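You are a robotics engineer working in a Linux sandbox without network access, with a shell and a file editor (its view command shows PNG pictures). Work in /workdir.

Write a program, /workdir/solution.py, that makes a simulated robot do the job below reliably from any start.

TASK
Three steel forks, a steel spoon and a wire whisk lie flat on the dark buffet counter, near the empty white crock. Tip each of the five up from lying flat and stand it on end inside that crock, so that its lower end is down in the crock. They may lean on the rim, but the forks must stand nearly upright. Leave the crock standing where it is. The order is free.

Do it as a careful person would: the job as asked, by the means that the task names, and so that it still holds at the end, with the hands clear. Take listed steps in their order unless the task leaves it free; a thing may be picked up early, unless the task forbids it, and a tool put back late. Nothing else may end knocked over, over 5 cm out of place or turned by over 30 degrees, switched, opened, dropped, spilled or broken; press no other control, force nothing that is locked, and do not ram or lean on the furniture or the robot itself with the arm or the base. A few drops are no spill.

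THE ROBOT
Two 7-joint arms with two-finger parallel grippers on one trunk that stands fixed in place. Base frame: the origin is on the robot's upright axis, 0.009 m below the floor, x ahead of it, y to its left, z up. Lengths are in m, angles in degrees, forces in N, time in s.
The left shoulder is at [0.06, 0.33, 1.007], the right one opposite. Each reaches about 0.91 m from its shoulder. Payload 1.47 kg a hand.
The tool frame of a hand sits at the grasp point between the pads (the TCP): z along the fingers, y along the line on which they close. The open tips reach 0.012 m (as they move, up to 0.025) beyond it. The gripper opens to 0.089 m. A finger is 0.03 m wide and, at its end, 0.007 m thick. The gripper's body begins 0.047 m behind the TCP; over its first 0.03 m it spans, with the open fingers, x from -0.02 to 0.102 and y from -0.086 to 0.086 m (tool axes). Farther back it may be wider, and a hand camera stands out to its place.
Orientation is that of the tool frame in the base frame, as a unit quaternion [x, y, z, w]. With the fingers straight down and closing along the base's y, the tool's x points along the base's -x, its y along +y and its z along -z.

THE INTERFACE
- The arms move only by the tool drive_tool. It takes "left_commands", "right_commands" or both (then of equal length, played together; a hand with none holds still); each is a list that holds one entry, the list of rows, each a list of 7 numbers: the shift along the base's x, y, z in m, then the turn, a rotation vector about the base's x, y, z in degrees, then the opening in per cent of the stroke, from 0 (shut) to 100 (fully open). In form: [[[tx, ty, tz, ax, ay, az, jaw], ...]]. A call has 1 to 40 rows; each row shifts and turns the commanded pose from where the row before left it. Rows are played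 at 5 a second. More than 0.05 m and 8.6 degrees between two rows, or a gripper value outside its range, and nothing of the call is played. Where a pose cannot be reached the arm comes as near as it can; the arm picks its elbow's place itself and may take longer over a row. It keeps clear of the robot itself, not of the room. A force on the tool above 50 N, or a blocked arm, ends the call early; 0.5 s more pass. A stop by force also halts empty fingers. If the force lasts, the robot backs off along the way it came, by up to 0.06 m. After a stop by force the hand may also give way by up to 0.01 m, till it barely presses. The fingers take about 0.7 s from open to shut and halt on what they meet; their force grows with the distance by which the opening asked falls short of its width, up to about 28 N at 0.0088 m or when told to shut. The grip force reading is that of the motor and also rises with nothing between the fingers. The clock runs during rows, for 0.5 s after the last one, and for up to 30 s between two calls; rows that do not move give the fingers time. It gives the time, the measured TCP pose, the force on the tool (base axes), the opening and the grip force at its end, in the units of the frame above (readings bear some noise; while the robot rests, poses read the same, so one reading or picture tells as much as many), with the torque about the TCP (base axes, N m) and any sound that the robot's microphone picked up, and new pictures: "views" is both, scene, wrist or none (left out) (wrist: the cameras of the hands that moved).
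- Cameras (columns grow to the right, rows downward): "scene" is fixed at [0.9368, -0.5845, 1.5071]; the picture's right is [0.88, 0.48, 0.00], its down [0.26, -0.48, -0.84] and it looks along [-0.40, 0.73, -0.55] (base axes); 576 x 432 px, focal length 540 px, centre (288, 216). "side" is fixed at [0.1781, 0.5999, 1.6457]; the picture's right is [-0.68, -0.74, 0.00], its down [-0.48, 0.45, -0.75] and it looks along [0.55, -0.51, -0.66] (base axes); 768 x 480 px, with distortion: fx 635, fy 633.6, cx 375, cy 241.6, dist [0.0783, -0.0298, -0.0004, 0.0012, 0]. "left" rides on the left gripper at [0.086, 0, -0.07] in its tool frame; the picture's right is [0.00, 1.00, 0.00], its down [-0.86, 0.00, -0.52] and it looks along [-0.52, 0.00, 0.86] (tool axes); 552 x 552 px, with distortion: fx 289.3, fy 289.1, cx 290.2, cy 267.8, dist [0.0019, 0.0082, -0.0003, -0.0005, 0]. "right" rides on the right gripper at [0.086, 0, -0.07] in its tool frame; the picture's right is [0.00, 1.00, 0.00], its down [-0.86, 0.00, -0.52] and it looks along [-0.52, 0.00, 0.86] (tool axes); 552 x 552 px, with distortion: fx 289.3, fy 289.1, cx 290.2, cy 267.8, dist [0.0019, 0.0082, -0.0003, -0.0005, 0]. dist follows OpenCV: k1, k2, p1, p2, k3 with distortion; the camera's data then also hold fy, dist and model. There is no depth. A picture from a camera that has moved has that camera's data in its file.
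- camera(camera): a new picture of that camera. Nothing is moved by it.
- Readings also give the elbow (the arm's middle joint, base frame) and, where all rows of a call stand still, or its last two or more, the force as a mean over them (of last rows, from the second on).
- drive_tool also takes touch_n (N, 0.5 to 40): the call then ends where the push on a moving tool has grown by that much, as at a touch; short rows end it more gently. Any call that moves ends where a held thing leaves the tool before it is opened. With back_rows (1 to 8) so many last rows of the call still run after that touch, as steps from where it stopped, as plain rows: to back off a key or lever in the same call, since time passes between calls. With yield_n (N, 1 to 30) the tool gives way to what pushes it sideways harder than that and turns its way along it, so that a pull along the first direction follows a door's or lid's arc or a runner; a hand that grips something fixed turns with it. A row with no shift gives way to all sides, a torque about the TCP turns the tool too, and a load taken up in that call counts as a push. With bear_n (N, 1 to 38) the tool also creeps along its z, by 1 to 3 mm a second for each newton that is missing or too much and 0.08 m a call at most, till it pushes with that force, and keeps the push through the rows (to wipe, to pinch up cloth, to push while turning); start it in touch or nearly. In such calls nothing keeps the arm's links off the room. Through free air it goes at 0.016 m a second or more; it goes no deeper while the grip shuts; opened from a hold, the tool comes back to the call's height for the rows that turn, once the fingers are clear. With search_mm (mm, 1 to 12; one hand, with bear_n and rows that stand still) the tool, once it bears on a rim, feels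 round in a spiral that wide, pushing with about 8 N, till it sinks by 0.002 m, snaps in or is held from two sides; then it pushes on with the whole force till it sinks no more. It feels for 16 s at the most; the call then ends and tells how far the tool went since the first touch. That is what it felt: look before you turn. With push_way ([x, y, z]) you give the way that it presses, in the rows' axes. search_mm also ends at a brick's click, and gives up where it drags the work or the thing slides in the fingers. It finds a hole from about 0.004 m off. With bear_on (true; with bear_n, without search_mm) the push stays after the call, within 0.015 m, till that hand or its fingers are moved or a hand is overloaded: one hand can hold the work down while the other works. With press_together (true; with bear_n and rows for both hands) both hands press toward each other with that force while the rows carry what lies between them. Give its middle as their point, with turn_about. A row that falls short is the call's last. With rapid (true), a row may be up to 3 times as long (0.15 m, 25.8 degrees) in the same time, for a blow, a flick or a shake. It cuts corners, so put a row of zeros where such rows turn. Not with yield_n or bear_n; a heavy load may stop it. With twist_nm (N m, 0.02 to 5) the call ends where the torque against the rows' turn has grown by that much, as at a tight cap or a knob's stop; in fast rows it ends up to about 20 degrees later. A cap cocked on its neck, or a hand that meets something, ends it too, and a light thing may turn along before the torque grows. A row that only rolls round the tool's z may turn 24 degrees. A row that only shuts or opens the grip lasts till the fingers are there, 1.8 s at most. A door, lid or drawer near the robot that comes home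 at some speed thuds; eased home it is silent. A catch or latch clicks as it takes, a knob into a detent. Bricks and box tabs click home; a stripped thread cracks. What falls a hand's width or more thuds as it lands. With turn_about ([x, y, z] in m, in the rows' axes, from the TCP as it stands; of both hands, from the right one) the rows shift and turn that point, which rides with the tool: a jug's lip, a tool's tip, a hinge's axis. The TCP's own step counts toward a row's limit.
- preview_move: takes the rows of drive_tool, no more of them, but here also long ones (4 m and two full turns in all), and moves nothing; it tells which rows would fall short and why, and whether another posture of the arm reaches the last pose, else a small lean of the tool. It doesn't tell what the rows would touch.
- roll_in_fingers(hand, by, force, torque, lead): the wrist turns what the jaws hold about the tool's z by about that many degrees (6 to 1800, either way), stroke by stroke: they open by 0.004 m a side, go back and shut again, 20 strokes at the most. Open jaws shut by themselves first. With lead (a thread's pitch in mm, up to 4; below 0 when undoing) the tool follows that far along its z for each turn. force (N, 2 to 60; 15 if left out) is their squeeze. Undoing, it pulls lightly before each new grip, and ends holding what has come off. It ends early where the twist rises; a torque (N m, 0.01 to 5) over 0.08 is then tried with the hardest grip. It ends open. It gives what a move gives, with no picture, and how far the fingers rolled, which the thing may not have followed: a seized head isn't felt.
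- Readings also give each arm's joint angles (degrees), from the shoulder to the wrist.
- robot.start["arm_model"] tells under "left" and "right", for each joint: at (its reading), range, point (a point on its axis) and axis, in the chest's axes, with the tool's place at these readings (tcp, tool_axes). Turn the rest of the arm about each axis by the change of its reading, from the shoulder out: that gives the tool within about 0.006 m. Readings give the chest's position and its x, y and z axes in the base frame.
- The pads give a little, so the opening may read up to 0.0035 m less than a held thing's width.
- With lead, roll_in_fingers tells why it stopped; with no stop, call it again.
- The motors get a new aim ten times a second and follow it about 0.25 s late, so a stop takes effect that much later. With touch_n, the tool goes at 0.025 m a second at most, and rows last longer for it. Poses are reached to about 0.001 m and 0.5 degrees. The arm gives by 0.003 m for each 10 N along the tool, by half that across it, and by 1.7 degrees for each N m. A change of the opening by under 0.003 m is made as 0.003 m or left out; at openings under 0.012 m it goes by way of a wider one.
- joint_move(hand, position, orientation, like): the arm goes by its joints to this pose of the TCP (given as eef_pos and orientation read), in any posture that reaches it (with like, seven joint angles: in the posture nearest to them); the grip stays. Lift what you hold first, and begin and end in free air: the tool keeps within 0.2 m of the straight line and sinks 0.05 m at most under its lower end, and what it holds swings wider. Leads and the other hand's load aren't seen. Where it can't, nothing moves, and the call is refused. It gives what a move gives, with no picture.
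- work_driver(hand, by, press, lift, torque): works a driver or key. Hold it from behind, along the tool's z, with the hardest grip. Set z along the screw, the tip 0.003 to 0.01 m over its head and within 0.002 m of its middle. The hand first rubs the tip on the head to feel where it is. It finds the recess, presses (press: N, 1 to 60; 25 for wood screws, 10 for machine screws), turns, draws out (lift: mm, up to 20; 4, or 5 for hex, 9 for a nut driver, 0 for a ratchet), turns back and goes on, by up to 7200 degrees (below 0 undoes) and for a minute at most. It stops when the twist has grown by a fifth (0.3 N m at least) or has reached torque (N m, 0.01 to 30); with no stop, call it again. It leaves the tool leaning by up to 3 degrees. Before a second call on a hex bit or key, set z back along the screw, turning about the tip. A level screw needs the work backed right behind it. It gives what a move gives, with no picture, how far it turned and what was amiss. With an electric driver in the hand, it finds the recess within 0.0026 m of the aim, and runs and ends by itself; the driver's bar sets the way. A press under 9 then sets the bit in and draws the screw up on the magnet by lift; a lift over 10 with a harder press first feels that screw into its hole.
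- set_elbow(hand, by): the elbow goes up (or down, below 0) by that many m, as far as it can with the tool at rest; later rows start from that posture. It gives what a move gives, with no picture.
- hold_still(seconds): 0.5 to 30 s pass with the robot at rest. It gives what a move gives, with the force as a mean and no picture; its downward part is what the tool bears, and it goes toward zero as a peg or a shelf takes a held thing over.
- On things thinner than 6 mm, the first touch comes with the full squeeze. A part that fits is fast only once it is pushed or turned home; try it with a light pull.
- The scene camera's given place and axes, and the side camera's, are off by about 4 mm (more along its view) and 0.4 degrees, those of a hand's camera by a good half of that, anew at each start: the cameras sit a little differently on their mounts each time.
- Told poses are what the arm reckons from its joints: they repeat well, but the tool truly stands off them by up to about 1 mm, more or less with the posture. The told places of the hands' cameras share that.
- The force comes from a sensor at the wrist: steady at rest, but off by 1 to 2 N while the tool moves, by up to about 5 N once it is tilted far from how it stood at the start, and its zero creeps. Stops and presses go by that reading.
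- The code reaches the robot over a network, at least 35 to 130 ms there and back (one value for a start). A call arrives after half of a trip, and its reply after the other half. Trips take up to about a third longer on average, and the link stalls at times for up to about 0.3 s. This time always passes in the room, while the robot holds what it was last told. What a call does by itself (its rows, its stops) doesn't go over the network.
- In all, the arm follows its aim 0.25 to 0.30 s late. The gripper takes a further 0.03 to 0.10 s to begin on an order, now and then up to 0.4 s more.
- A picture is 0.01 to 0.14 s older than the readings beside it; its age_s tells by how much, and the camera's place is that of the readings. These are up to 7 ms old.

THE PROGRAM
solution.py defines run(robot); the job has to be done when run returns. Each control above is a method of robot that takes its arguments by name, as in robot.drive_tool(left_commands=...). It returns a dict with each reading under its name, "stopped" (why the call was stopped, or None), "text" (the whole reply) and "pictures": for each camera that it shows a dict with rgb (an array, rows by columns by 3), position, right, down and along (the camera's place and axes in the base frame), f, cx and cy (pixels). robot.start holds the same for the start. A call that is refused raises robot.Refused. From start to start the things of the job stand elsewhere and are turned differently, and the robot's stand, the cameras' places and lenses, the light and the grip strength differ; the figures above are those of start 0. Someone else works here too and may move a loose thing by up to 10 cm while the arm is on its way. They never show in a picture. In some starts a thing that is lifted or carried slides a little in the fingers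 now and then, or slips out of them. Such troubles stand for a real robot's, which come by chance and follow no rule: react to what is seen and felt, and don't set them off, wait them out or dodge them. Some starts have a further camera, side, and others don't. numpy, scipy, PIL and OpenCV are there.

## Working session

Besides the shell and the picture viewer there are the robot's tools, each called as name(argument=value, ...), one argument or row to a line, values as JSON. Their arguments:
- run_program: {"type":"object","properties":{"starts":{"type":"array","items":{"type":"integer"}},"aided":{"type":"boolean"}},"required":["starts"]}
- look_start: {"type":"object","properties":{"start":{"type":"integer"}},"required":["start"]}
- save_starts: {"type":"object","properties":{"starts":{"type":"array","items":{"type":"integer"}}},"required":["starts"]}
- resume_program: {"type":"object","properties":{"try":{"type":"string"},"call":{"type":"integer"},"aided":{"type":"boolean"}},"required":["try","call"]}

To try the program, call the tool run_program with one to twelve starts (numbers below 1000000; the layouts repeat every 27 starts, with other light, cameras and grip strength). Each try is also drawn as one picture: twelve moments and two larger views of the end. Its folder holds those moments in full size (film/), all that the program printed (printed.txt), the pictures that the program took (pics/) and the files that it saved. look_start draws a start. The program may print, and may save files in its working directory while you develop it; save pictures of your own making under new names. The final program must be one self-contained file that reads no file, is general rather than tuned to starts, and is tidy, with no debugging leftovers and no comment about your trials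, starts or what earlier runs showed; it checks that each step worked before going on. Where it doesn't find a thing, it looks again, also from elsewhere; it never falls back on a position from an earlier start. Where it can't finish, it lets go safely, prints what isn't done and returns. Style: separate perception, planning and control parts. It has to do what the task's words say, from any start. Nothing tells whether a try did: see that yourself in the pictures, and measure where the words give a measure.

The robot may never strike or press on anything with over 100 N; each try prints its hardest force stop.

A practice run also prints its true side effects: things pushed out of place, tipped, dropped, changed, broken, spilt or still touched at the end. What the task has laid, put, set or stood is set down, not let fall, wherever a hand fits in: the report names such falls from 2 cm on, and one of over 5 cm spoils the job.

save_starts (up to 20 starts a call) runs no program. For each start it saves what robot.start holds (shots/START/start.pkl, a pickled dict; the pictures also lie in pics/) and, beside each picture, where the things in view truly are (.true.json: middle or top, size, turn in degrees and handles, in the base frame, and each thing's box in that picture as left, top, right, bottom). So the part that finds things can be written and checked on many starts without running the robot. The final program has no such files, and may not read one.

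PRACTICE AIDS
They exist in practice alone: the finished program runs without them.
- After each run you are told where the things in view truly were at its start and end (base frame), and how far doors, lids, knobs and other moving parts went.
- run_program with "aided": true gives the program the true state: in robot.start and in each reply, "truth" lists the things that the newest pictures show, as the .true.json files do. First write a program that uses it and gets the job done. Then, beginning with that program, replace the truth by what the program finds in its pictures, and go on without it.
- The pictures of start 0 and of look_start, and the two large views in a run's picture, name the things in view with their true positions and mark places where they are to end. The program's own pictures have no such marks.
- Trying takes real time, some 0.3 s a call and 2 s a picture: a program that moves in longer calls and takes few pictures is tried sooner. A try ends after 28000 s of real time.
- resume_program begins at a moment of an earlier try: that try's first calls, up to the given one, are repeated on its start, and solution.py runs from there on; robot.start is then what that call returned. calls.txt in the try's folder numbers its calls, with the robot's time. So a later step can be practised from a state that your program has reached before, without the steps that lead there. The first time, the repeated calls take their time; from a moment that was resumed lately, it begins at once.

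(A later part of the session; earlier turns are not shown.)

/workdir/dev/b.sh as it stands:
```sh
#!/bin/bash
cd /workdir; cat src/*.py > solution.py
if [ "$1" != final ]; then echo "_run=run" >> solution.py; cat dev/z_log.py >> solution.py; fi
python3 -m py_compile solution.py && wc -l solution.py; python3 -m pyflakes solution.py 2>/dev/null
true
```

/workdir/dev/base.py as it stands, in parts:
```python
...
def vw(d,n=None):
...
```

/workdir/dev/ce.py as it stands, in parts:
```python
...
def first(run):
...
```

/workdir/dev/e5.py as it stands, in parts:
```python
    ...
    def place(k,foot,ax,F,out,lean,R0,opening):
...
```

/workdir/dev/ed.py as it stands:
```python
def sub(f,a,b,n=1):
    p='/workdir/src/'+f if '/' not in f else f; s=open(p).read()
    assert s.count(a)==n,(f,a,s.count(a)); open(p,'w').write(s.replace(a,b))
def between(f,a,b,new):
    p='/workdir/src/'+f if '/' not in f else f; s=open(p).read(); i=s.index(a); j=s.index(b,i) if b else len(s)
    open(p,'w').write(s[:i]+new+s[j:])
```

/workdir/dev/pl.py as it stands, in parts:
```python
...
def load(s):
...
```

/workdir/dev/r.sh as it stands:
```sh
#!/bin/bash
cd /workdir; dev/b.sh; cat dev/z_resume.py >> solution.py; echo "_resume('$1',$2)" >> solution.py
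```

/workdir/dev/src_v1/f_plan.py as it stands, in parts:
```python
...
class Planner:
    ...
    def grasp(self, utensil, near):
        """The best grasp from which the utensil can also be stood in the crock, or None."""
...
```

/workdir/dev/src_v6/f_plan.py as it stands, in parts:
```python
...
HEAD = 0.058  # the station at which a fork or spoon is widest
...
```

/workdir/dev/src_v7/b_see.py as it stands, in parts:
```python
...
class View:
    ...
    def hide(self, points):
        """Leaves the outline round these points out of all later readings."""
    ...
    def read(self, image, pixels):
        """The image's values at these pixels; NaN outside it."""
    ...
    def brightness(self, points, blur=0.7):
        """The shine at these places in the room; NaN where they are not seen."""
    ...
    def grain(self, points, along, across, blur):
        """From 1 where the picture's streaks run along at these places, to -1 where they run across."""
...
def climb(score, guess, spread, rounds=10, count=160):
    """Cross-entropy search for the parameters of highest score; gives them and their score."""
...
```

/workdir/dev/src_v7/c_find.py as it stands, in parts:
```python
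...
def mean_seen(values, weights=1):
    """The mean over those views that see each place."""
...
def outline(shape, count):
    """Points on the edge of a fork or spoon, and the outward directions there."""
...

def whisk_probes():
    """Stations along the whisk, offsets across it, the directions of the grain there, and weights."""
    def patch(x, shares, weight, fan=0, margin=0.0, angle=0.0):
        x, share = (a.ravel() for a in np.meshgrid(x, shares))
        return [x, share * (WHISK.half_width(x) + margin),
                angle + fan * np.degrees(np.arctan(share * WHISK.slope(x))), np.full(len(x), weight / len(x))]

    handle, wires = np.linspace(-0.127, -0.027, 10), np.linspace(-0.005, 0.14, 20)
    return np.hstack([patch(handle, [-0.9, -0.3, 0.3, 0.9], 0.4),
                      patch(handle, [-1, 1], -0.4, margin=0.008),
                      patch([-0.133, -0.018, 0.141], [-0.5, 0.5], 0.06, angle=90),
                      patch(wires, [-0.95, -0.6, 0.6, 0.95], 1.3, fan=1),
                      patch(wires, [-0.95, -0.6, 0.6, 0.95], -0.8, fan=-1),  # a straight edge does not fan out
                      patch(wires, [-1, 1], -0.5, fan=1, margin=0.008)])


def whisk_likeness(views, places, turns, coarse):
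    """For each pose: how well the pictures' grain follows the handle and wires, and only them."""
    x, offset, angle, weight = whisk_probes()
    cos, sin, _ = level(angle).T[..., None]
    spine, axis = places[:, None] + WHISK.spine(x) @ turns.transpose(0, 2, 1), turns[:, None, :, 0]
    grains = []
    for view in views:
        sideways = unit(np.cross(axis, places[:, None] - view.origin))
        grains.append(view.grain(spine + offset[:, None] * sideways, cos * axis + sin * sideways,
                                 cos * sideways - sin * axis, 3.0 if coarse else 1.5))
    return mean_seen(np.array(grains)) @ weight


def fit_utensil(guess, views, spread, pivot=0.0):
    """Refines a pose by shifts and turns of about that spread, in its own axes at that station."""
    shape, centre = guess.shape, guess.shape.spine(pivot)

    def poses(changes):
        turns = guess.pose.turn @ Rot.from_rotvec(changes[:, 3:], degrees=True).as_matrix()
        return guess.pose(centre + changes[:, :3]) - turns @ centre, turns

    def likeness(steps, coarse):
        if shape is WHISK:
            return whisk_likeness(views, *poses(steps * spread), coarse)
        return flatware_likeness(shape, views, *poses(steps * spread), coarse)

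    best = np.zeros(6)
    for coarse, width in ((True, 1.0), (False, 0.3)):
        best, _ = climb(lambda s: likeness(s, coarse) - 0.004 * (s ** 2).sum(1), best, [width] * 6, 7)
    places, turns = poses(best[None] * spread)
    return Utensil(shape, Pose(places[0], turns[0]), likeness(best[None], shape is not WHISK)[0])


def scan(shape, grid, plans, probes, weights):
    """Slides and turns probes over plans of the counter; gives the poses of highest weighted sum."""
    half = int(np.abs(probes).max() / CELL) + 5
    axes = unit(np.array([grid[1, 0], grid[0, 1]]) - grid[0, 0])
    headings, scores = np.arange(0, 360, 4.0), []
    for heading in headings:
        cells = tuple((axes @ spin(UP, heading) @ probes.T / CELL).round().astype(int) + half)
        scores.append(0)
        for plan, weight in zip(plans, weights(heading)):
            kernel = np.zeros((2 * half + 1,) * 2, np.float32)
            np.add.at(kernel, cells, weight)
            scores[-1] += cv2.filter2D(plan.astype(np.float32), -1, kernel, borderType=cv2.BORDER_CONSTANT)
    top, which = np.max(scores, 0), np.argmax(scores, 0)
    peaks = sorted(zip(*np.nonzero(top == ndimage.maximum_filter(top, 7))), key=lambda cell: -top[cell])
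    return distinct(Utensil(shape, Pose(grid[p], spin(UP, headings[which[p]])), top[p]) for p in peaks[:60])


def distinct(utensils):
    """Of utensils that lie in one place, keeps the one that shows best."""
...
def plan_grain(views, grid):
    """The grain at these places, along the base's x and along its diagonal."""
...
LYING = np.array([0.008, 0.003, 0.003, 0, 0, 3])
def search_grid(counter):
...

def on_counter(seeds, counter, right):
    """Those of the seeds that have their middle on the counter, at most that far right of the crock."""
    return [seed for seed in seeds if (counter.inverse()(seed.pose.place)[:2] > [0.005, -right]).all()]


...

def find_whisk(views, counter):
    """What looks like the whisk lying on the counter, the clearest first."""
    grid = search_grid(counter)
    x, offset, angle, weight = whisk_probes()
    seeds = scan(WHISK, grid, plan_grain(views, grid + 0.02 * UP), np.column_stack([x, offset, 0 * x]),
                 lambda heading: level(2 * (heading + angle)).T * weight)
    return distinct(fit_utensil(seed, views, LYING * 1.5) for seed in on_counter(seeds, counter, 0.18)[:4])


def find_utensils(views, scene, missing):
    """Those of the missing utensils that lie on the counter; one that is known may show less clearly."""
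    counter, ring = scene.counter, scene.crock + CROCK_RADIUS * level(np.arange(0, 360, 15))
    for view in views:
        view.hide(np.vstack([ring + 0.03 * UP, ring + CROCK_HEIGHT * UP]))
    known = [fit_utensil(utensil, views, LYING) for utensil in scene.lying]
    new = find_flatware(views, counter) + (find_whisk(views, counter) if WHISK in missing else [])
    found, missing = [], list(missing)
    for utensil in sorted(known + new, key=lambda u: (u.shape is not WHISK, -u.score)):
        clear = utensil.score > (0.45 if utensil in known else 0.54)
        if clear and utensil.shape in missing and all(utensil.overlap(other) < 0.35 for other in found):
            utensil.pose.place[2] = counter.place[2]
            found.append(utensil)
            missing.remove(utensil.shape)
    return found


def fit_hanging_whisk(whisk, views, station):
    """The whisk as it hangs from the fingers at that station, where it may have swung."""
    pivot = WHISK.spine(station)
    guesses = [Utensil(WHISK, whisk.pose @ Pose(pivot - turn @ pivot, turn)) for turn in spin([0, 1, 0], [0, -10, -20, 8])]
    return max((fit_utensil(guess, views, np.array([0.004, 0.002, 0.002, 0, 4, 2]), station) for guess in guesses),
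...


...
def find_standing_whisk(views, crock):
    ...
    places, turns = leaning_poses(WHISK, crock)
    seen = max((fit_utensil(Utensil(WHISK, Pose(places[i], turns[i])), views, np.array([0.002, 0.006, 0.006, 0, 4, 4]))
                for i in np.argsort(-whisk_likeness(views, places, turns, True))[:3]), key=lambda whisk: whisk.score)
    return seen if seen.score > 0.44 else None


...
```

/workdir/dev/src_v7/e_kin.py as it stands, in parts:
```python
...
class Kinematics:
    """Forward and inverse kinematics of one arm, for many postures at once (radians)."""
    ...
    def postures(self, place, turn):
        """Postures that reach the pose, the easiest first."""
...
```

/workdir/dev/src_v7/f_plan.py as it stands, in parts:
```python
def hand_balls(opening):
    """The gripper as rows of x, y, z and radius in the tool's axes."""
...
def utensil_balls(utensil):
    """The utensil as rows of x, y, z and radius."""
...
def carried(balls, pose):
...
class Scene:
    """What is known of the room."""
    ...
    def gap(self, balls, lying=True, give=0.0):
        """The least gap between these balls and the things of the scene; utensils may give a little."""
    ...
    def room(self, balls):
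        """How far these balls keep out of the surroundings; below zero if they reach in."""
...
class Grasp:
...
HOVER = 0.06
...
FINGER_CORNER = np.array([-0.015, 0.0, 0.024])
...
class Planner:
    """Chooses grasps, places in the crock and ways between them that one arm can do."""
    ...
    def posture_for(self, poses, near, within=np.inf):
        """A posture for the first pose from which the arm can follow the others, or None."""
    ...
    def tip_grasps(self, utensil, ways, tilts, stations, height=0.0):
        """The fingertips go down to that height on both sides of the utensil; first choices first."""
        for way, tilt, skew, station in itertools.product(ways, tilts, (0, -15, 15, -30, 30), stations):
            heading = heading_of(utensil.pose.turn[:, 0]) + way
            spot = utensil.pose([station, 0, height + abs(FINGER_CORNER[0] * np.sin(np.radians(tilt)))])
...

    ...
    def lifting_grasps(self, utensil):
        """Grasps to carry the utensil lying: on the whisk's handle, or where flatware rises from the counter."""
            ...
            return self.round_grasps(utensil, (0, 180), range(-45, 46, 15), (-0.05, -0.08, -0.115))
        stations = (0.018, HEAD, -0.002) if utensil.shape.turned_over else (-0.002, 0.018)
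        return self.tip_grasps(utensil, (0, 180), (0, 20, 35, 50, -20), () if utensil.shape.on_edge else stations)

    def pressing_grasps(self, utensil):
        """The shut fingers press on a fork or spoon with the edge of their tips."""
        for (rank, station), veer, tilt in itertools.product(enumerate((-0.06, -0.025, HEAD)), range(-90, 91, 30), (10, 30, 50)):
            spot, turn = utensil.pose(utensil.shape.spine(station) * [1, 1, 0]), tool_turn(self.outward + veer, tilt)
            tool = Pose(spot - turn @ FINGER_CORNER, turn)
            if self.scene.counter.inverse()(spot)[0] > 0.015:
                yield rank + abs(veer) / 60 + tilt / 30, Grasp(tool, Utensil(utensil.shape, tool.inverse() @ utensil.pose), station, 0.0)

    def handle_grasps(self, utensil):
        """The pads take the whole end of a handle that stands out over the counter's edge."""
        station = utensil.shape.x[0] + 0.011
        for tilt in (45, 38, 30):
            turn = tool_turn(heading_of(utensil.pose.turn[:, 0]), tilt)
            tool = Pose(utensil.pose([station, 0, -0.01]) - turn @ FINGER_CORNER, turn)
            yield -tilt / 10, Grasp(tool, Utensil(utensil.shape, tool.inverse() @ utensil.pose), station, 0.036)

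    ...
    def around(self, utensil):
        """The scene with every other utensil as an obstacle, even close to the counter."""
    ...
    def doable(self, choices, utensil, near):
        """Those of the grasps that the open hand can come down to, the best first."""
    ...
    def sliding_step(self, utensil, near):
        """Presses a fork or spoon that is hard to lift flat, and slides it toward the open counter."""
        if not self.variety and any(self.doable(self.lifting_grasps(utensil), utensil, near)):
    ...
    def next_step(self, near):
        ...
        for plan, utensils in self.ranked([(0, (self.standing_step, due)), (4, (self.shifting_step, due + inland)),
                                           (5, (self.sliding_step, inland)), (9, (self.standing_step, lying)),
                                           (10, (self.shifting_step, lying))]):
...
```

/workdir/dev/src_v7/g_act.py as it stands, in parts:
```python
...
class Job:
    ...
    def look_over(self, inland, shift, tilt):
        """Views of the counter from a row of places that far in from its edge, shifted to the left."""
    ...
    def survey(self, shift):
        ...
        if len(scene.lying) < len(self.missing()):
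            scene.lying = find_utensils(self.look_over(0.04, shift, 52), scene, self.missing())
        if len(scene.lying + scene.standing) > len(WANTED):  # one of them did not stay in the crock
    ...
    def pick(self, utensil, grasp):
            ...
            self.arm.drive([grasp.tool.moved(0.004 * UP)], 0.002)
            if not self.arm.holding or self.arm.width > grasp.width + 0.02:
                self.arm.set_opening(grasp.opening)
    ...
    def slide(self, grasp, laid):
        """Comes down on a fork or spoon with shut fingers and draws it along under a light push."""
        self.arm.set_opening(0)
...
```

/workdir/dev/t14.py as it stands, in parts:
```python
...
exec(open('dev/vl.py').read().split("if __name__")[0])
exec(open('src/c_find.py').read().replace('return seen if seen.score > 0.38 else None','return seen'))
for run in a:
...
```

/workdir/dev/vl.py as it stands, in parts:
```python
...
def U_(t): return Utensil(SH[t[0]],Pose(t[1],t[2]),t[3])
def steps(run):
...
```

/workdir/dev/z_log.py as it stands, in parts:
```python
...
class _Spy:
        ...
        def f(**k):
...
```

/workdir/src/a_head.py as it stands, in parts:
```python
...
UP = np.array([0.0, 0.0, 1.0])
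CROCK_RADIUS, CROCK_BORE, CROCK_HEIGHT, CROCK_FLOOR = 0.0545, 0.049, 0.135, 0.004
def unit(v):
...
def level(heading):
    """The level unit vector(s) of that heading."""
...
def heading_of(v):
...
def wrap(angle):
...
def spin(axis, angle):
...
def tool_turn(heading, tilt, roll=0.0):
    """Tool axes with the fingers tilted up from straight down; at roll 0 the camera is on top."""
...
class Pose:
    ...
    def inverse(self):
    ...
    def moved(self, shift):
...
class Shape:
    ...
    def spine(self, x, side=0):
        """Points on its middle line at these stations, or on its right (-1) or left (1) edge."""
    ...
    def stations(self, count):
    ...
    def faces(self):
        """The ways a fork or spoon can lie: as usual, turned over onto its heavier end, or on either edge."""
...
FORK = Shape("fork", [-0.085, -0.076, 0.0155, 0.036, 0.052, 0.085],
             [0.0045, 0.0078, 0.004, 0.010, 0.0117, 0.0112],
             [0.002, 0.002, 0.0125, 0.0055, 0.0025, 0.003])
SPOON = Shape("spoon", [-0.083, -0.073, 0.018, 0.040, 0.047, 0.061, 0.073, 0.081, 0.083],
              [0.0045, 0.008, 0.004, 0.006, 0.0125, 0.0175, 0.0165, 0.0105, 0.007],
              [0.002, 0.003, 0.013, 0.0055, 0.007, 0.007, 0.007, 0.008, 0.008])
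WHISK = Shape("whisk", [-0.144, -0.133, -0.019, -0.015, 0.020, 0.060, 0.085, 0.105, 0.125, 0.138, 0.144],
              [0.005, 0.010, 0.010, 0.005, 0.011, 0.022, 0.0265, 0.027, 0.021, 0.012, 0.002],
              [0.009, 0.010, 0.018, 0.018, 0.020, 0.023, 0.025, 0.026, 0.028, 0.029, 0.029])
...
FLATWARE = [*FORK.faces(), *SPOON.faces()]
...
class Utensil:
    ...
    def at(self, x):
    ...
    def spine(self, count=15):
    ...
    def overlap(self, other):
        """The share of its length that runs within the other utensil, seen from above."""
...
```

View /workdir/dev/m.png

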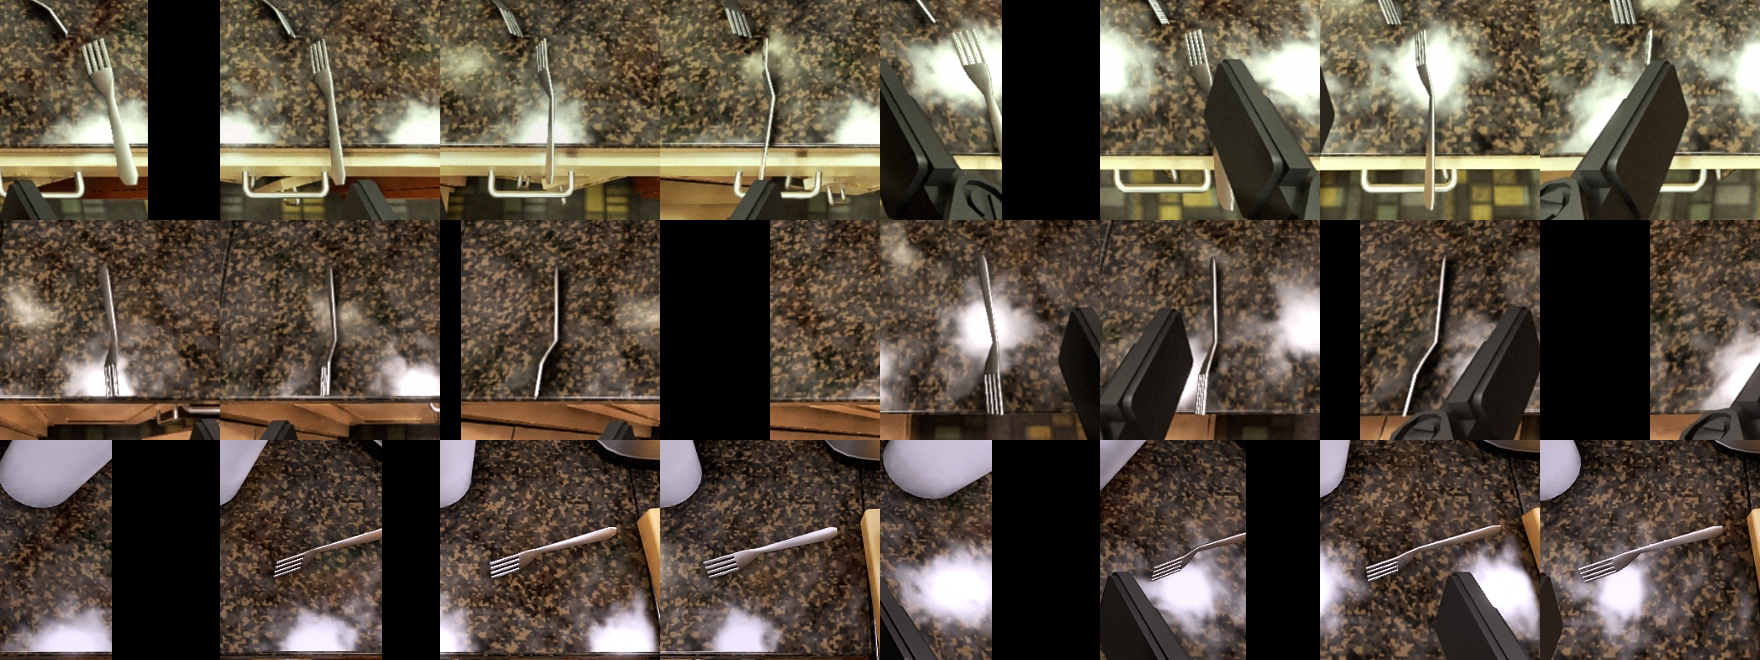

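```bash
cd /workdir && export OMP_NUM_THREADS=1 OPENBLAS_NUM_THREADS=1 && python3 - <<'E'
exec(open('/workdir/dev/ed.py').read())
sub('c_find.py','''def whisk_probes():''','''def ridge_likeness(shape, views, places, turns, coarse):
    """For each pose of a fork on its edge, whose faces may be dark: how well the grain follows its upper edge."""
    ridge = places[:, None] + shape.spine(shape.stations(31), np.sign(shape.face.turn[2, 1])) @ turns.transpose(0, 2, 1)
    points, along = (ridge[:, 1:] + ridge[:, :-1]) / 2, unit(np.diff(ridge, axis=1))
    grains = []
    for view in views:
        across = unit(np.cross(along, points - view.origin))
        on, *beside = (view.grain(points + gap * across, along, across, 3.0 if coarse else 1.5) for gap in (0, -0.02, 0.02))
        grains.append(on - 0.5 * np.nansum(beside, 0))
    return mean_seen(np.array(grains)).mean(1)


def whisk_probes():''')
sub('c_find.py','def whisk_likeness(views, places, turns, coarse):','def whisk_likeness(shape, views, places, turns, coarse):')
sub('c_find.py','places[:, None] + WHISK.spine(x) @ turns','places[:, None] + shape.spine(x) @ turns')
sub('c_find.py','whisk_likeness(views, places, turns, True)','whisk_likeness(WHISK, views, places, turns, True)')
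between('c_find.py','def fit_utensil(','def scan(','''def fit_utensil(guess, views, spread, pivot=0.0, likeness=None):
    """Refines a pose by shifts and turns of about that spread, in its own axes at that station."""
    shape, centre = guess.shape, guess.shape.spine(pivot)
    likeness = likeness or (whisk_likeness if shape is WHISK else flatware_likeness)

    def poses(changes):
        turns = guess.pose.turn @ Rot.from_rotvec(changes[:, 3:], degrees=True).as_matrix()
        return guess.pose(centre + changes[:, :3]) - turns @ centre, turns

    def score(steps, coarse):
        return likeness(shape, views, *poses(steps * spread), coarse)

    best = np.zeros(6)
    for coarse, width in ((True, 1.0), (False, 0.3)):
        best, _ = climb(lambda s: score(s, coarse) - 0.004 * (s ** 2).sum(1), best, [width] * 6, 7)
    places, turns = poses(best[None] * spread)
    return Utensil(shape, Pose(places[0], turns[0]), score(best[None], likeness is flatware_likeness)[0])


''')
sub('c_find.py','''def find_whisk(views, counter):''','''def find_ridges(views, counter):
    """Forks on their edges, fitted to the thin lines on the counter."""
    grid, line = search_grid(counter), np.outer(FORK.stations(30), [1, 0, 0])
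    seeds = scan(FORK, grid, plan_grain(views, grid + 0.012 * UP), np.vstack([line + [0, y, 0] for y in (0, -0.025, 0.025)]),
                 lambda heading: np.outer(level(2 * heading), np.repeat([1, -0.5, -0.5], len(line))))
    return [fit_utensil(Utensil(shape, seed.pose @ Pose(np.zeros(3), spin(UP, way))), views, LYING * 2, likeness=ridge_likeness)
            for seed in on_counter(seeds, counter, 0.22)[:8] for shape in FORK.faces() if shape.on_edge for way in (0, 180)]


def find_whisk(views, counter):''')
E
cat > dev/t20.py <<'E'
import sys
a=sys.argv[1:]; sys.argv=['x']
exec(open('dev/vl.py').read().split("if __name__")[0])
for spec in a:
  run,_,ns=spec.partition(':')
  for name,n,d,pics in steps(run):
    if name!='survey' or (ns and str(n) not in ns.split(',')): continue
    if len(pics) in (7,10) and n<50: pics=pics[-7:-2]
    for k in range(0,len(pics)-4,5):
        views=[vw(p) for p in pics[k:k+4]]; counter=Pose(*d['counter'])
        ring = d['crock'] + CROCK_RADIUS * level(np.arange(0, 360, 15))
        for view in views: view.hide(np.vstack([ring + 0.03 * UP, ring + CROCK_HEIGHT * UP]))
        t=time.time(); F=distinct(find_ridges(views,counter)); t=time.time()-t
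        T=[t for t in d['truth'] or [] if t['name'] in('fork','spoon','whisk') and t['foot_top_z'][1]<d['crock'][2]+0.1]
        out=[]; hit=set(); nx=0
        for u in F:
            m=[i for i,t_ in enumerate(T) if np.linalg.norm((t_['centre']-u.pose.place)[:2])<(0.1 if t_['name']=='whisk' else 0.05)]; hit|=set(m)
            m.sort(key=lambda i:np.linalg.norm(T[i]['centre']-u.pose.place))
            if m:
                t_=T[m[0]]
                out.append(f"<{t_['name'][0]}{t_['tilt']} d{wrap(heading_of(u.pose.turn[:,0])-t_['yaw']):.0f} {1e3*np.linalg.norm((t_['centre']-u.pose.place)[:2]):.0f}mm {100*u.score:.0f}>" if 100<t_['tilt']<165 else f"{t_['name'][0]}{100*u.score:.0f}")
            elif nx<2: nx+=1; out.append(f"x{100*u.score:.0f}@{np.round(100*counter.inverse()(u.pose.place)[:2]).astype(int).tolist()}")
        print(run[-4:],n,k,f'{t:.0f}s',' '.join(out),*[f"MISS {t_['name'][0]}{t_['tilt']}" for i,t_ in enumerate(T) if i not in hit and 100<t_['tilt']<165],flush=True)
E
(python3 dev/t20.py 042_start1050:343,413,441,529 042_start1053:388,448 > dev/o1.txt 2>&1 &  python3 dev/t20.py 042_start1054:352 039_start1035:302 039_start1047:178 041_start1035:20,38 > dev/o2.txt 2>&1; wait); cat dev/o1.txt dev/o2.txt
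```

```text
1050 343 0 6s x87@[4, 36] x87@[20, 56] f81 MISS f127
1050 343 5 6s x92@[5, 35] x87@[31, 16] f78 MISS f127
1050 413 0 6s <f125 d0 10mm 99> x86@[30, 45] x82@[4, 35] MISS f127
1050 413 5 6s <f125 d-0 10mm 101> x87@[31, 16] x83@[31, 47] <f127 d-172 42mm 73>
1050 441 0 6s <f125 d-0 10mm 93> x88@[20, 55] x84@[5, 36] <f154 d-173 41mm 64>
1050 441 5 6s <f125 d178 10mm 101> x91@[5, 35] x88@[31, 16] <f154 d-173 36mm 72>
1050 529 0 6s <f125 d-0 10mm 94> x87@[5, 36] x86@[20, 55] <f125 d-0 11mm 76>
1050 529 5 6s <f125 d178 11mm 100> x93@[5, 35] x92@[30, 16] <f125 d-2 9mm 80>
1053 388 0 6s x91@[32, -2] x90@[20, 55] <f125 d-178 7mm 77>
1053 448 0 6s <f127 d-0 11mm 93> x90@[19, 55] x89@[32, -2]
1053 448 5 6s x94@[5, 35] <f127 d0 8mm 93> x91@[30, 16]
1054 352 0 6s <f125 d-177 6mm 91> x90@[20, 55] x87@[34, -1]
1054 352 5 6s <f125 d-179 7mm 98> x90@[5, 35] x90@[31, 16]
1035 302 0 6s x91@[35, -1] f90 x89@[4, 36] <f125 d170 27mm 70>
1047 178 0 6s x89@[20, 55] x88@[34, -2] <f125 d-180 8mm 84> f84 f79
1047 178 5 6s x92@[5, 35] x90@[30, 17] <f125 d-1 9mm 85> f82 f78
1035 20 0 6s x86@[31, 16] <f125 d0 4mm 76> x65@[31, 35]
1035 38 0 6s x93@[32, -2] x89@[21, 56] <f157 d-12 13mm 69> <f157 d179 17mm 62>
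```

```bash
cd /workdir && export OMP_NUM_THREADS=1 OPENBLAS_NUM_THREADS=1 && python3 - <<'E'
exec(open('/workdir/dev/ed.py').read())
between('c_find.py','def on_counter(','def find_whisk(','''def on_counter(seeds, counter, right, left=1.0, depth=1.0):
    """Those of the seeds that have their middle on the counter, at most that far beside the crock and from the edge."""
    places = counter.inverse()([seed.pose.place for seed in seeds])
    return [seed for seed, (inland, side, _) in zip(seeds, places) if 0.005 < inland < depth and -right < side < left]


def both_ways(seeds, shapes):
    """Each of the shapes in the place of each seed, pointing either way."""
    return [Utensil(shape, seed.pose @ Pose(np.zeros(3), spin(UP, way)))
            for seed in seeds for shape in shapes for way in (0, 180)]


def find_flatware(views, counter):
    """Forks and spoons on each of their faces, fitted to the bright streaks on the counter."""
    grid = search_grid(counter)
    dimmest = np.fmin.reduce([v.brightness(grid + 0.007 * UP) for v in views])  # glare is not in all views
    streaks = ndimage.white_tophat(np.log(np.nan_to_num(dimmest, nan=1.0) + 0.1), 15) * np.isfinite(dimmest)
    points, outward = outline(FORK, 30)
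    seeds = scan(FORK, grid, [streaks], np.vstack([points - 0.003 * outward, points + 0.005 * outward]),
                 lambda heading: [np.repeat([1, -1], len(points)) / len(points)])
    guesses = both_ways(on_counter(seeds, counter, 0.32)[:8], FLATWARE)
    fits = [fit_utensil(guess, views, LYING * 1.5) for guess in guesses]
    return [replace(fit, score=fit.score - 0.04 * fit.shape.turned_over) for fit in fits]


def find_ridges(views, counter):
    """Forks on their edges, fitted to the thin lines on the open part of the counter; the clearest first."""
    grid = search_grid(counter)
    probes = np.array([(x, y, 0) for y in (0, -0.025, 0.025) for x in FORK.stations(30)])
    seeds = scan(FORK, grid, plan_grain(views, grid + 0.012 * UP), probes,
                 lambda heading: np.outer(level(2 * heading), np.repeat([1, -0.5, -0.5], 30)))
    guesses = both_ways(on_counter(seeds, counter, 0.19, 0.31, 0.28)[:6], [f for f in FORK.faces() if f.on_edge])
    fits = [fit_utensil(guess, views, LYING * 2, likeness=ridge_likeness) for guess in guesses]
    return distinct(fit for fit in fits if fit.score > 0.7)


''')
between('c_find.py','def find_utensils(','def fit_hanging_whisk(','''def find_utensils(views, scene, missing, thorough=False):
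    """Those of the missing utensils that lie on the counter; one that is known may show less clearly."""
    counter, ring = scene.counter, scene.crock + CROCK_RADIUS * level(np.arange(0, 360, 15))
    for view in views:
        view.hide(np.vstack([ring + 0.03 * UP, ring + CROCK_HEIGHT * UP]))
    known = [fit_utensil(utensil, views, LYING) for utensil in scene.lying]
    new = find_flatware(views, counter) + (find_whisk(views, counter) if WHISK in missing else [])
    clear = [u for u in known if u.score > 0.45] + [u for u in new if u.score > 0.54]
    clear.sort(key=lambda u: (u.shape is not WHISK, -u.score))
    found, missing = [], list(missing)
    for utensil in clear + (find_ridges(views, counter) if thorough else []):
        if utensil.shape in missing and all(utensil.overlap(other) < 0.35 for other in found):
            utensil.pose.place[2] = counter.place[2]
            found.append(utensil)
            missing.remove(utensil.shape)
    return found


''')
sub('g_act.py','find_utensils(self.look_over(0.04, shift, 52), scene, self.missing())','find_utensils(self.look_over(0.04, shift, 52), scene, self.missing(), thorough=True)')
sub('c_find.py','if fit.score > 0.7)','if fit.score > 0.3)')
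E
(python3 dev/t20.py 042_start1050 042_start1053 042_start1030 > dev/o1.txt 2>&1 &  python3 dev/t20.py 042_start1054 042_start1051 042_start1052 042_start1055 042_start1032 > dev/o2.txt 2>&1; wait); cat dev/o1.txt dev/o2.txt | grep -E 'x[5-9]|<|MISS|Error' | cut -c1-140; sed -i 's/if fit.score > 0.3)/if fit.score > 0.7)/' src/c_find.py
```

```text
1050 343 0 2s f81 x64@[24, 8] MISS f127
1050 343 5 2s f78 x72@[24, 8] MISS f127
1050 413 0 3s <f125 d0 10mm 99> x76@[30, 5] x66@[24, 7] MISS f127
1050 413 5 2s <f125 d-0 10mm 101> <f127 d-172 42mm 73>
1050 441 0 2s <f125 d-0 10mm 93> <f154 d-173 41mm 64>
1050 441 5 2s <f125 d178 10mm 101> <f154 d-173 36mm 72>
1050 469 0 2s <f125 d-0 11mm 94> <f154 d-173 42mm 65>
1050 469 5 2s <f125 d178 10mm 100> <f154 d-173 37mm 72>
1050 497 0 2s <f125 d-0 10mm 94> f65
1050 497 5 2s <f125 d178 10mm 101> f74
1050 529 0 2s <f125 d-0 10mm 94> <f125 d-0 11mm 76>
1050 529 5 2s <f125 d178 11mm 100> <f125 d-2 9mm 80>
1050 551 0 2s <f125 d0 9mm 99> <f125 d-0 10mm 73>
1050 551 5 2s <f125 d-1 9mm 99> <f125 d0 10mm 79>
1050 573 0 2s <f125 d0 10mm 102> <f125 d-1 10mm 76>
1050 573 5 2s <f125 d0 9mm 107> <f125 d0 7mm 83>
1050 595 0 2s <f125 d-1 11mm 95> <f125 d-1 11mm 77>
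1050 595 5 2s <f125 d179 11mm 100> <f125 d-1 9mm 81>
1050 617 0 2s <f125 d0 10mm 100> <f125 d-178 8mm 74>
1050 617 5 2s <f125 d-1 9mm 100> <f125 d180 8mm 78>
1050 639 0 2s <f125 d-0 9mm 102> <f125 d-1 10mm 76>
1050 639 5 2s <f125 d-0 8mm 107> <f125 d0 7mm 83>
1053 187 0 3s f83 f67 x58@[20, -2]
1053 187 5 3s f90 f82 f73 x61@[19, -2]
1053 218 0 3s f89 f70 x67@[21, -3]
1053 218 5 3s f91 f70 x67@[22, -3]
1053 236 0 3s f88 x73@[18, -2] f64
1053 388 0 2s <f125 d-178 7mm 77>
1053 448 0 2s <f127 d-0 11mm 93>
1053 448 5 2s <f127 d0 8mm 93>
1053 470 0 2s <f127 d0 11mm 85>
1053 470 5 2s <f127 d1 9mm 89>
1053 492 0 2s <f127 d-2 11mm 87>
1053 492 5 2s <f127 d0 8mm 91>
1053 515 0 2s <f127 d-0 11mm 91>
1053 515 5 2s <f127 d-0 7mm 93>
1053 537 0 2s <f127 d-0 11mm 86>
1053 537 5 2s <f127 d1 9mm 90> x71@[30, 5]
1053 559 0 2s <f127 d0 9mm 86>
1053 559 5 2s <f127 d-3 11mm 93>
1030 123 0 4s x94@[-1, 1] f92 f88 s82 w74
1030 194 0 3s f91 f88 x87@[-1, -1]
1054 22 0 5s f84 f77 s77 f73 x62@[25, 24]
1054 61 0 5s f84 f80 f76 s76 w62 x57@[20, -1]
1054 352 0 2s <f125 d-177 6mm 91>
1054 352 5 2s <f125 d-179 7mm 98>
1054 375 0 2s <f125 d-178 7mm 89>
1054 375 5 2s <f125 d-180 7mm 89>
1054 513 5 2s x92@[1, 28]
1054 582 5 2s x93@[1, 28]
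1051 168 0 5s f92 f87 f87 s68 <w108 d-3 50mm 60>
1052 87 0 5s f90 f85 w81 f74 s67 x62@[22, -4]
1032 116 0 3s f83 <w142 d-3 45mm 78> f77 f77
1032 141 0 3s f83 f80 f76 <w143 d1 45mm 76>
```

```bash
cd /workdir && export OMP_NUM_THREADS=1 OPENBLAS_NUM_THREADS=1 && python3 - <<'E'
exec(open('/workdir/dev/ed.py').read())
between('c_find.py','def on_counter(','def both_ways(','''def within(utensils, counter, low, high=(1, 1)):
    """Those of the utensils that have their middle between these corners, in from the edge and to the left."""
    places = ((utensil, counter.inverse()(utensil.pose.place)[:2]) for utensil in utensils)
    return [utensil for utensil, place in places if (place > low).all() and (place < high).all()]


''')
sub('c_find.py','on_counter(seeds, counter, 0.32)','within(seeds, counter, (0.005, -0.32))')
sub('c_find.py','    return distinct(fit_utensil(seed, views, LYING * 1.5) for seed in on_counter(seeds, counter, 0.18)[:4])','    return distinct(fit_utensil(seed, views, LYING * 1.5) for seed in within(seeds, counter, (0.005, -0.18))[:4])')
between('c_find.py','def find_ridges(','def find_whisk(','''def find_ridges(views, counter):
    """Forks on their edges, fitted to the thin lines on the open part of the counter; the clearest first."""
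    grid, corners = search_grid(counter), ((0.025, -0.19), (0.28, 0.31))
    probes = np.array([(x, y, 0) for y in (0, -0.025, 0.025) for x in FORK.stations(30)])
    seeds = scan(FORK, grid, plan_grain(views, grid + 0.012 * UP), probes,
                 lambda heading: np.outer(level(2 * heading), np.repeat([1, -0.5, -0.5], 30)))
    guesses = both_ways(within(seeds, counter, *corners)[:6], [face for face in FORK.faces() if face.on_edge])
    fits = [fit_utensil(guess, views, LYING * 2, likeness=ridge_likeness) for guess in guesses]
    return distinct(fit for fit in within(fits, counter, *corners) if fit.score > 0.74)


''')
# planning
sub('f_plan.py','''        for way, tilt, skew, station in itertools.product(ways, tilts, (0, -15, 15, -30, 30), stations):
''','''        skews = (0,) if utensil.shape.turned_over else (0, -15, 15, -30, 30)
        for way, tilt, skew, station in itertools.product(ways, tilts, skews, stations):
''')
sub('f_plan.py','''        stations = (0.018, HEAD, -0.002) if utensil.shape.turned_over else (-0.002, 0.018)
''','''        stations = {FORK: (HEAD,), SPOON: (-0.002, -0.02)}[utensil.shape] if utensil.shape.turned_over else (-0.002, 0.018)
''')
sub('f_plan.py','Pose(utensil.pose([station, 0, -0.01]) - turn @ FINGER_CORNER, turn)','Pose(utensil.at(station) - 0.0125 * UP - turn @ FINGER_CORNER, turn)')
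sub('g_act.py','if not self.arm.holding or self.arm.width > grasp.width + 0.02:','if not grasp.width / 2 < self.arm.width < grasp.width + 0.02:')
E
dev/g.sh 042_start1030 200 | tail -30; python3 dev/vl.py 042_start1030 survey -4,-1,2
```

```text
== 042_start1030
sur edge 0.25 -39 w0.76 f0.88 f0.86 f0.80 s0.79
# DROP spoon foot [16. -6.  3.] lean 20 toward 50 [([18, 4, 1], 0)]
Looking again: dropped for practice
sur edge 0.25 -39 w0.75 s0.87 f0.86 f0.84 f0.80
# slide spoon st -0.06 by [-0.041  0.044  0.   ]
sur edge 0.25 -39 w0.76 f0.90 s0.88 f0.84 f0.80
# inspect False crock [ 8.2 -1.7  0. ] score 0.00 shift [ 0.  0. -0] turn [0. 0. 0] err [-3  1  0] t90 <-45,-40 dz1 0.9 s[-1 -2 0] t80>
# DROP whisk foot [17.  4. 13.] lean 8 toward -7 [([31, 15, 3], 36)]
Looking again: dropped for practice
sur edge 0.257 -39 w0.60 f0.89 f0.84 f0.80 <125,-50 dz2 0.94 f[-1 -2 0] t98> <-180,0 dz2 0.92 f[1 1 0] t98> <-134,20 dz2 0.81 f[2 0 0] t99>
Looking again: nothing that is left can be taken
sur edge 0.257 -39 w0.60
Looking again: nothing that is left can be taken
sur edge 0.257 -39 w0.62
Looking again: nothing that is left can be taken
sur edge 0.257 -39 w0.66
Looking again: nothing that is left can be taken
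sur edge 0.257 -39 w0.57
Looking again: nothing that is left can be taken
sur edge 0.257 -39 w0.58
Looking again: nothing that is left can be taken
sur edge 0.257 -39 w0.62
Looking again: nothing that is left can be taken
Not done: a whisk is not known to stand in the crock
```

View /workdir/dev/m.png

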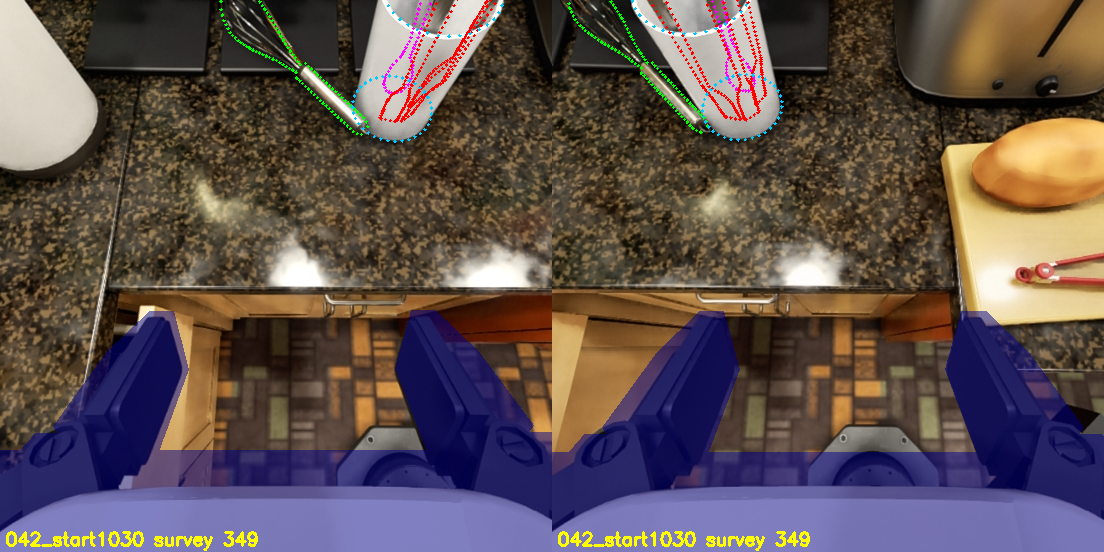

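```bash
cd /workdir && export OMP_NUM_THREADS=1 OPENBLAS_NUM_THREADS=1 && python3 - <<'E'
exec(open('/workdir/dev/ed.py').read())
between('f_plan.py','    def pressing_grasps(','    def handle_grasps(','''    def pressing_grasps(self, utensil):
        """The shut fingers press on the utensil with the edge of their tips."""
        shape = utensil.shape
        stations = (-0.08, -0.045, -0.115) if shape is WHISK else (-0.05, -0.02, HEAD)
        for station, veer, tilt in itertools.product(stations, range(-90, 91, 30), (10, 30, 50)):
            spot, turn = utensil.pose(shape.spine(station) * [1, 1, shape is WHISK]), tool_turn(self.outward + veer, tilt)
            tool = Pose(spot - turn @ FINGER_CORNER, turn)
            if self.scene.counter.inverse()(spot)[0] > 0.015:
                yield (stations.index(station) + abs(veer) / 60 + tilt / 30,
                       Grasp(tool, Utensil(shape, tool.inverse() @ utensil.pose), station, 0.0))

''')
sub('f_plan.py','(5, (self.sliding_step, inland))','(5, (self.sliding_step, due + inland))')
sub('f_plan.py','Presses a fork or spoon that is hard to lift flat, and slides it toward the open counter.','Presses on a utensil that is hard to lift, and slides it toward the open counter.')
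sub('g_act.py','Comes down on a fork or spoon with shut fingers','Comes down on a utensil with shut fingers')
E
cat dev/z_resume.py; python3 - <<'E'
import pickle
R=pickle.load(open('/workdir/runs/042_start1030/log.pkl','rb'))
print([(a,n) for a,n,d in R if a in('survey','advance')])
R=pickle.load(open('/workdir/runs/042_start1054/log.pkl','rb'))
print([(a,n) for a,n,d in R if a in('survey','advance')])
R=pickle.load(open('/workdir/runs/042_start1053/log.pkl','rb'))
print([(a,n) for a,n,d in R if a in('survey','advance')])
E
```

```text
# ---- resume support: restore what the earlier try knew ----
def _resume(RUN,CALL):
    R=pickle.load(open(f'/workdir/runs/{RUN}/log.pkl','rb')); st=R[0][2]; d=[x for n,c,x in R if n in('advance','survey','map_scene') and c<=CALL][-1]
    SH={'fork':FORK,'spoon':SPOON,'whisk':WHISK}; U=lambda t:Utensil(SH[t[0]],Pose(t[1],t[2]),t[3])
    init=Job.__init__
    def i2(self,robot):
        for k in('arm_model','chest position','chest axes'): robot.start.setdefault(k,st[k])
        init(self,robot)
    Job.__init__=i2
    def stations(self):
        crock=d['crock']; self.arm,self.watcher=sorted(self.arms,key=lambda arm:np.linalg.norm(arm.kinematics.shoulder-crock))
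        self.scene=Scene(Pose(*d['counter']),crock,[U(t) for t in d['lying']],[U(t) for t in d['standing']],carried(hand_balls(Arm.STROKE)+[0,0,0,0.04],self.watcher.tool))
        self.planner=Planner(self.arm.kinematics,self.scene); self.sighting,_=fit_crock([self.watcher.view()],crock,0.01); self.touched=True
        self.arm.camera_rise=crock[2]-[x for n,c,x in R if n in('survey','map_scene')][0]['crock'][2]; self.look_inside()
    Job.take_up_stations=stations
[('survey', 22), ('advance', 37), ('advance', 52), ('advance', 65), ('survey', 76), ('advance', 91), ('advance', 106), ('advance', 113), ('survey', 123), ('advance', 138), ('advance', 167), ('advance', 182), ('survey', 194), ('advance', 220), ('advance', 247), ('advance', 274), ('advance', 274), ('survey', 284), ('advance', 284), ('survey', 296), ('advance', 296), ('survey', 311), ('advance', 311), ('survey', 323), ('advance', 323), ('survey', 335), ('advance', 335), ('survey', 349), ('advance', 349)]
[('survey', 22), ('advance', 37), ('advance', 50), ('survey', 61), ('advance', 76), ('advance', 91), ('advance', 106), ('advance', 113), ('survey', 124), ('advance', 139), ('advance', 153), ('survey', 163), ('advance', 178), ('survey', 188), ('advance', 214), ('survey', 235), ('advance', 262), ('advance', 289), ('advance', 317), ('advance', 330), ('survey', 352), ('advance', 352), ('survey', 375), ('advance', 382), ('survey', 404), ('advance', 419), ('advance', 446), ('advance', 446), ('survey', 467), ('advance', 467), ('survey', 490), ('advance', 490), ('survey', 513), ('advance', 513), ('survey', 536), ('advance', 536), ('survey', 559), ('advance', 559), ('survey', 582), ('advance', 582)]
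[('survey', 22), ('advance', 37), ('advance', 64), ('advance', 98), ('advance', 104), ('survey', 115), ('advance', 130), ('advance', 143), ('survey', 153), ('advance', 165), ('survey', 187), ('advance', 195), ('survey', 218), ('advance', 225), ('survey', 236), ('advance', 251), ('advance', 278), ('advance', 293), ('advance', 320), ('advance', 326), ('survey', 337), ('advance', 352), ('advance', 367), ('advance', 378), ('survey', 388), ('advance', 395), ('survey', 406), ('advance', 421), ('advance', 427), ('survey', 448), ('advance', 448), ('survey', 470), ('advance', 470), ('survey', 492), ('advance', 492), ('survey', 515), ('advance', 515), ('survey', 537), ('advance', 537), ('survey', 559), ('advance', 559)]
```

```bash
cd /workdir && dev/r.sh 042_start1030 194
```

```text
1568 solution.py
```

resume_program(
  try="042_start1030",
  call=194,
  aided=true,
)

```text
start 1030: the program ran to its end; ended at 796 s after 172 calls; force stops 0; side effects: none; picture: runs/043_start1030/film.png
truly, at the start (base frame, m): fork middle [0.553, -0.325, 0.866], turned 38.0 degrees; fork middle [0.651, -0.214, 0.866], turned -39.0 degrees; fork middle [0.695, -0.16, 0.866], turned -39.0 degrees; spoon middle [0.647, -0.417, 0.867], turned 146.0 degrees; cutlery crock middle [0.791, -0.328, 0.927], turned -39.0 degrees; whisk middle [0.807, -0.125, 0.886], turned -48.0 degrees; serving tongs middle [0.341, -0.534, 0.903], turned -125.0 degrees
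truly, at the end (base frame, m): fork middle [0.756, -0.33, 0.949], turned 1.0 degrees; fork middle [0.771, -0.359, 0.949], turned 19.0 degrees; fork middle [0.777, -0.293, 0.949], turned -51.0 degrees; spoon middle [0.827, -0.354, 0.947], turned 141.0 degrees; cutlery crock middle [0.799, -0.329, 0.927], turned -41.0 degrees; whisk middle [0.927, -0.251, 0.891], turned 2.0 degrees; bread loaf middle [0.47, -0.533, 0.924], turned -126.0 degrees; serving tongs middle [0.341, -0.534, 0.903], turned -125.0 degrees; apple middle [1.011, 0.286, 1.081], turned -65.0 degrees
truly, parts that move: chafing dish heat dial turns from 0 (shut) to 120 (open) degrees: 0 at the start, 0 to 0 on the way, 0 at the end; chafing dish lid turns from 0 (shut) to 68 (open) degrees: -0 at the start, -0 to -0 on the way, -0 at the end; milk jug lid turns from 0 (shut) to 85 (open) degrees: -0 at the start, -0 to -0 on the way, -0 at the end; cereal-side toaster cancel button slides from 0 (shut) to 2 (open) mm: -0 at the start, -0 to -0 on the way, -0 at the end; cereal-side toaster browning dial turns from 0 (shut) to 250 (open) degrees: 100 at the start, 100 to 100 on the way, 100 at the end; granola dispenser knob turns from 0 (shut) to 360 (open) degrees: -0 at the start, -0 to -0 on the way, 0 at the end; oat rings dispenser knob turns from 0 (shut) to 360 (open) degrees: -0 at the start, -0 to -0 on the way, -0 at the end; cereal cabinet drawer slides from 0 (shut) to 400 (open) mm: 0 at the start, 0 to 0 on the way, 0 at the end
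```

```bash
cd /workdir && export OMP_NUM_THREADS=1 OPENBLAS_NUM_THREADS=1 && dev/g.sh 043 | head -20; cat > dev/t21.py <<'E'
import sys
a=sys.argv[1:]; sys.argv=['x']
exec(open('dev/vl.py').read().split("if __name__")[0])
R=pickle.load(open(f'runs/{a[0]}/log.pkl','rb')); st=R[0][2]
d=[x for n,c,x in R if n=='survey' and c==int(a[1])][0]
K=sorted([Kinematics(st,s) for s in('left','right')],key=lambda k:np.linalg.norm(k.shoulder-d['crock']))[0]
scene=Scene(Pose(*d['counter']),d['crock'],[U_(t) for t in d['lying']],[U_(t) for t in d['standing']],np.array([[0,0,5,0.01]]))
P=Planner(K,scene); u=[u for u in scene.lying if u.shape.name==a[2]][0]
print(np.round(scene.counter.inverse()(u.spine(5)),3))
o=P.around(u)
print('own gap',o.gap(utensil_balls(u),False))
print('lifting',len(list(P.doable(P.lifting_grasps(u),u,d['q']))))
G=list(P.doable(P.pressing_grasps(u),u,d['q'])); print('pressing',[(g.station) for g in G])
for v in (0,2):
    P.variety=v; s=P.sliding_step(u,d['q']); print(s and (s.grasp.station,(s.laid.tool.place-s.grasp.tool.place)@scene.counter.turn))
E
python3 dev/t21.py 042_start1030 194 whisk;python3 dev/t21.py 042_start1030 284 whisk
```

```text
== 043_start1030
sur edge 0.257 -39 w0.56 f0.90 f0.84 f0.80 <125,-50 dz3 0.94 f[-1 -2 0] t98> <-180,0 dz2 0.94 f[2 1 0] t98> <-134,20 dz1 0.75 f[2 0 0] t99>
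Looking again: nothing that is left can be taken
sur edge 0.257 -39 w0.57
Looking again: nothing that is left can be taken
sur edge 0.257 -39 w0.63
Looking again: nothing that is left can be taken
sur edge 0.257 -39 w0.65
Looking again: nothing that is left can be taken
sur edge 0.257 -39 w0.57
Looking again: nothing that is left can be taken
sur edge 0.257 -39 w0.63
Looking again: nothing that is left can be taken
sur edge 0.257 -39 w0.64
Looking again: nothing that is left can be taken
Not done: a whisk is not known to stand in the crock
[[0.212 0.051 0.009]
 [0.264 0.099 0.014]
 [0.316 0.148 0.019]
 [0.368 0.196 0.024]
 [0.42  0.245 0.029]]
own gap -0.006379832776176932
lifting 0
pressing []
None
None
[[0.209 0.051 0.009]
 [0.262 0.099 0.014]
 [0.314 0.147 0.019]
 [0.366 0.195 0.024]
 [0.419 0.243 0.029]]
own gap -0.004709000954799753
lifting 0
pressing []
None
None
```

```bash
cd /workdir && export OMP_NUM_THREADS=1 OPENBLAS_NUM_THREADS=1 && cat dev/t21.py > dev/t22.py && cat >> dev/t22.py <<'E'
print('outward',P.outward,heading_of(scene.counter.turn[:,0]))
for c,g in P.pressing_grasps(u):
    poses=[g.tool.moved(HOVER*UP),g.tool]; above,down=(carried(hand_balls(0),p) for p in poses)
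    v=np.array([o.room(above)+0.005,o.gap(above,False),o.gap(down,False)])
    if v.min()>-0.006: print(g.station,round(heading_of(g.tool.turn[:,0])-P.outward),round(np.degrees(np.arccos(-g.tool.turn[2,2]))),np.round(v*1e3),len(K.postures(poses[0].place,poses[0].turn)),len(K.postures(poses[1].place,poses[1].turn)),P.posture_for(poses,d['q']) is not None)
E
python3 dev/t22.py 042_start1030 194 whisk
```

```text
[[0.212 0.051 0.009]
 [0.264 0.099 0.014]
 [0.316 0.148 0.019]
 [0.368 0.196 0.024]
 [0.42  0.245 0.029]]
own gap -0.006379832776176932
lifting 0
pressing []
None
None
outward 0.07222577368668909 -38.970288905715265
-0.08 -90 30 [80.  4. -5.] 0 0 False
-0.08 -90 50 [111.   8.   8.] 0 0 False
-0.08 -60 50 [111.  14.  14.] 0 0 False
-0.045 -90 10 [25. 14.  5.] 0 0 False
-0.045 -90 30 [54. 33. 15.] 0 0 False
-0.045 -90 50 [86. 37. 37.] 0 0 False
-0.045 -60 10 [-1.  8. -2.] 0 0 False
-0.045 -60 30 [42. 12.  7.] 0 0 False
-0.045 -60 50 [86. 21. 21.] 0 0 False
-0.045 -30 10 [-6. 11. -1.] 0 0 False
-0.045 0 10 [12. 22. -3.] 0 0 False
-0.045 90 10 [40. 16.  2.] 0 0 False
-0.115 -90 50 [135.  -4.  -4.] 0 0 False
-0.115 -60 50 [137.  -4.  -4.] 7 7 True
```

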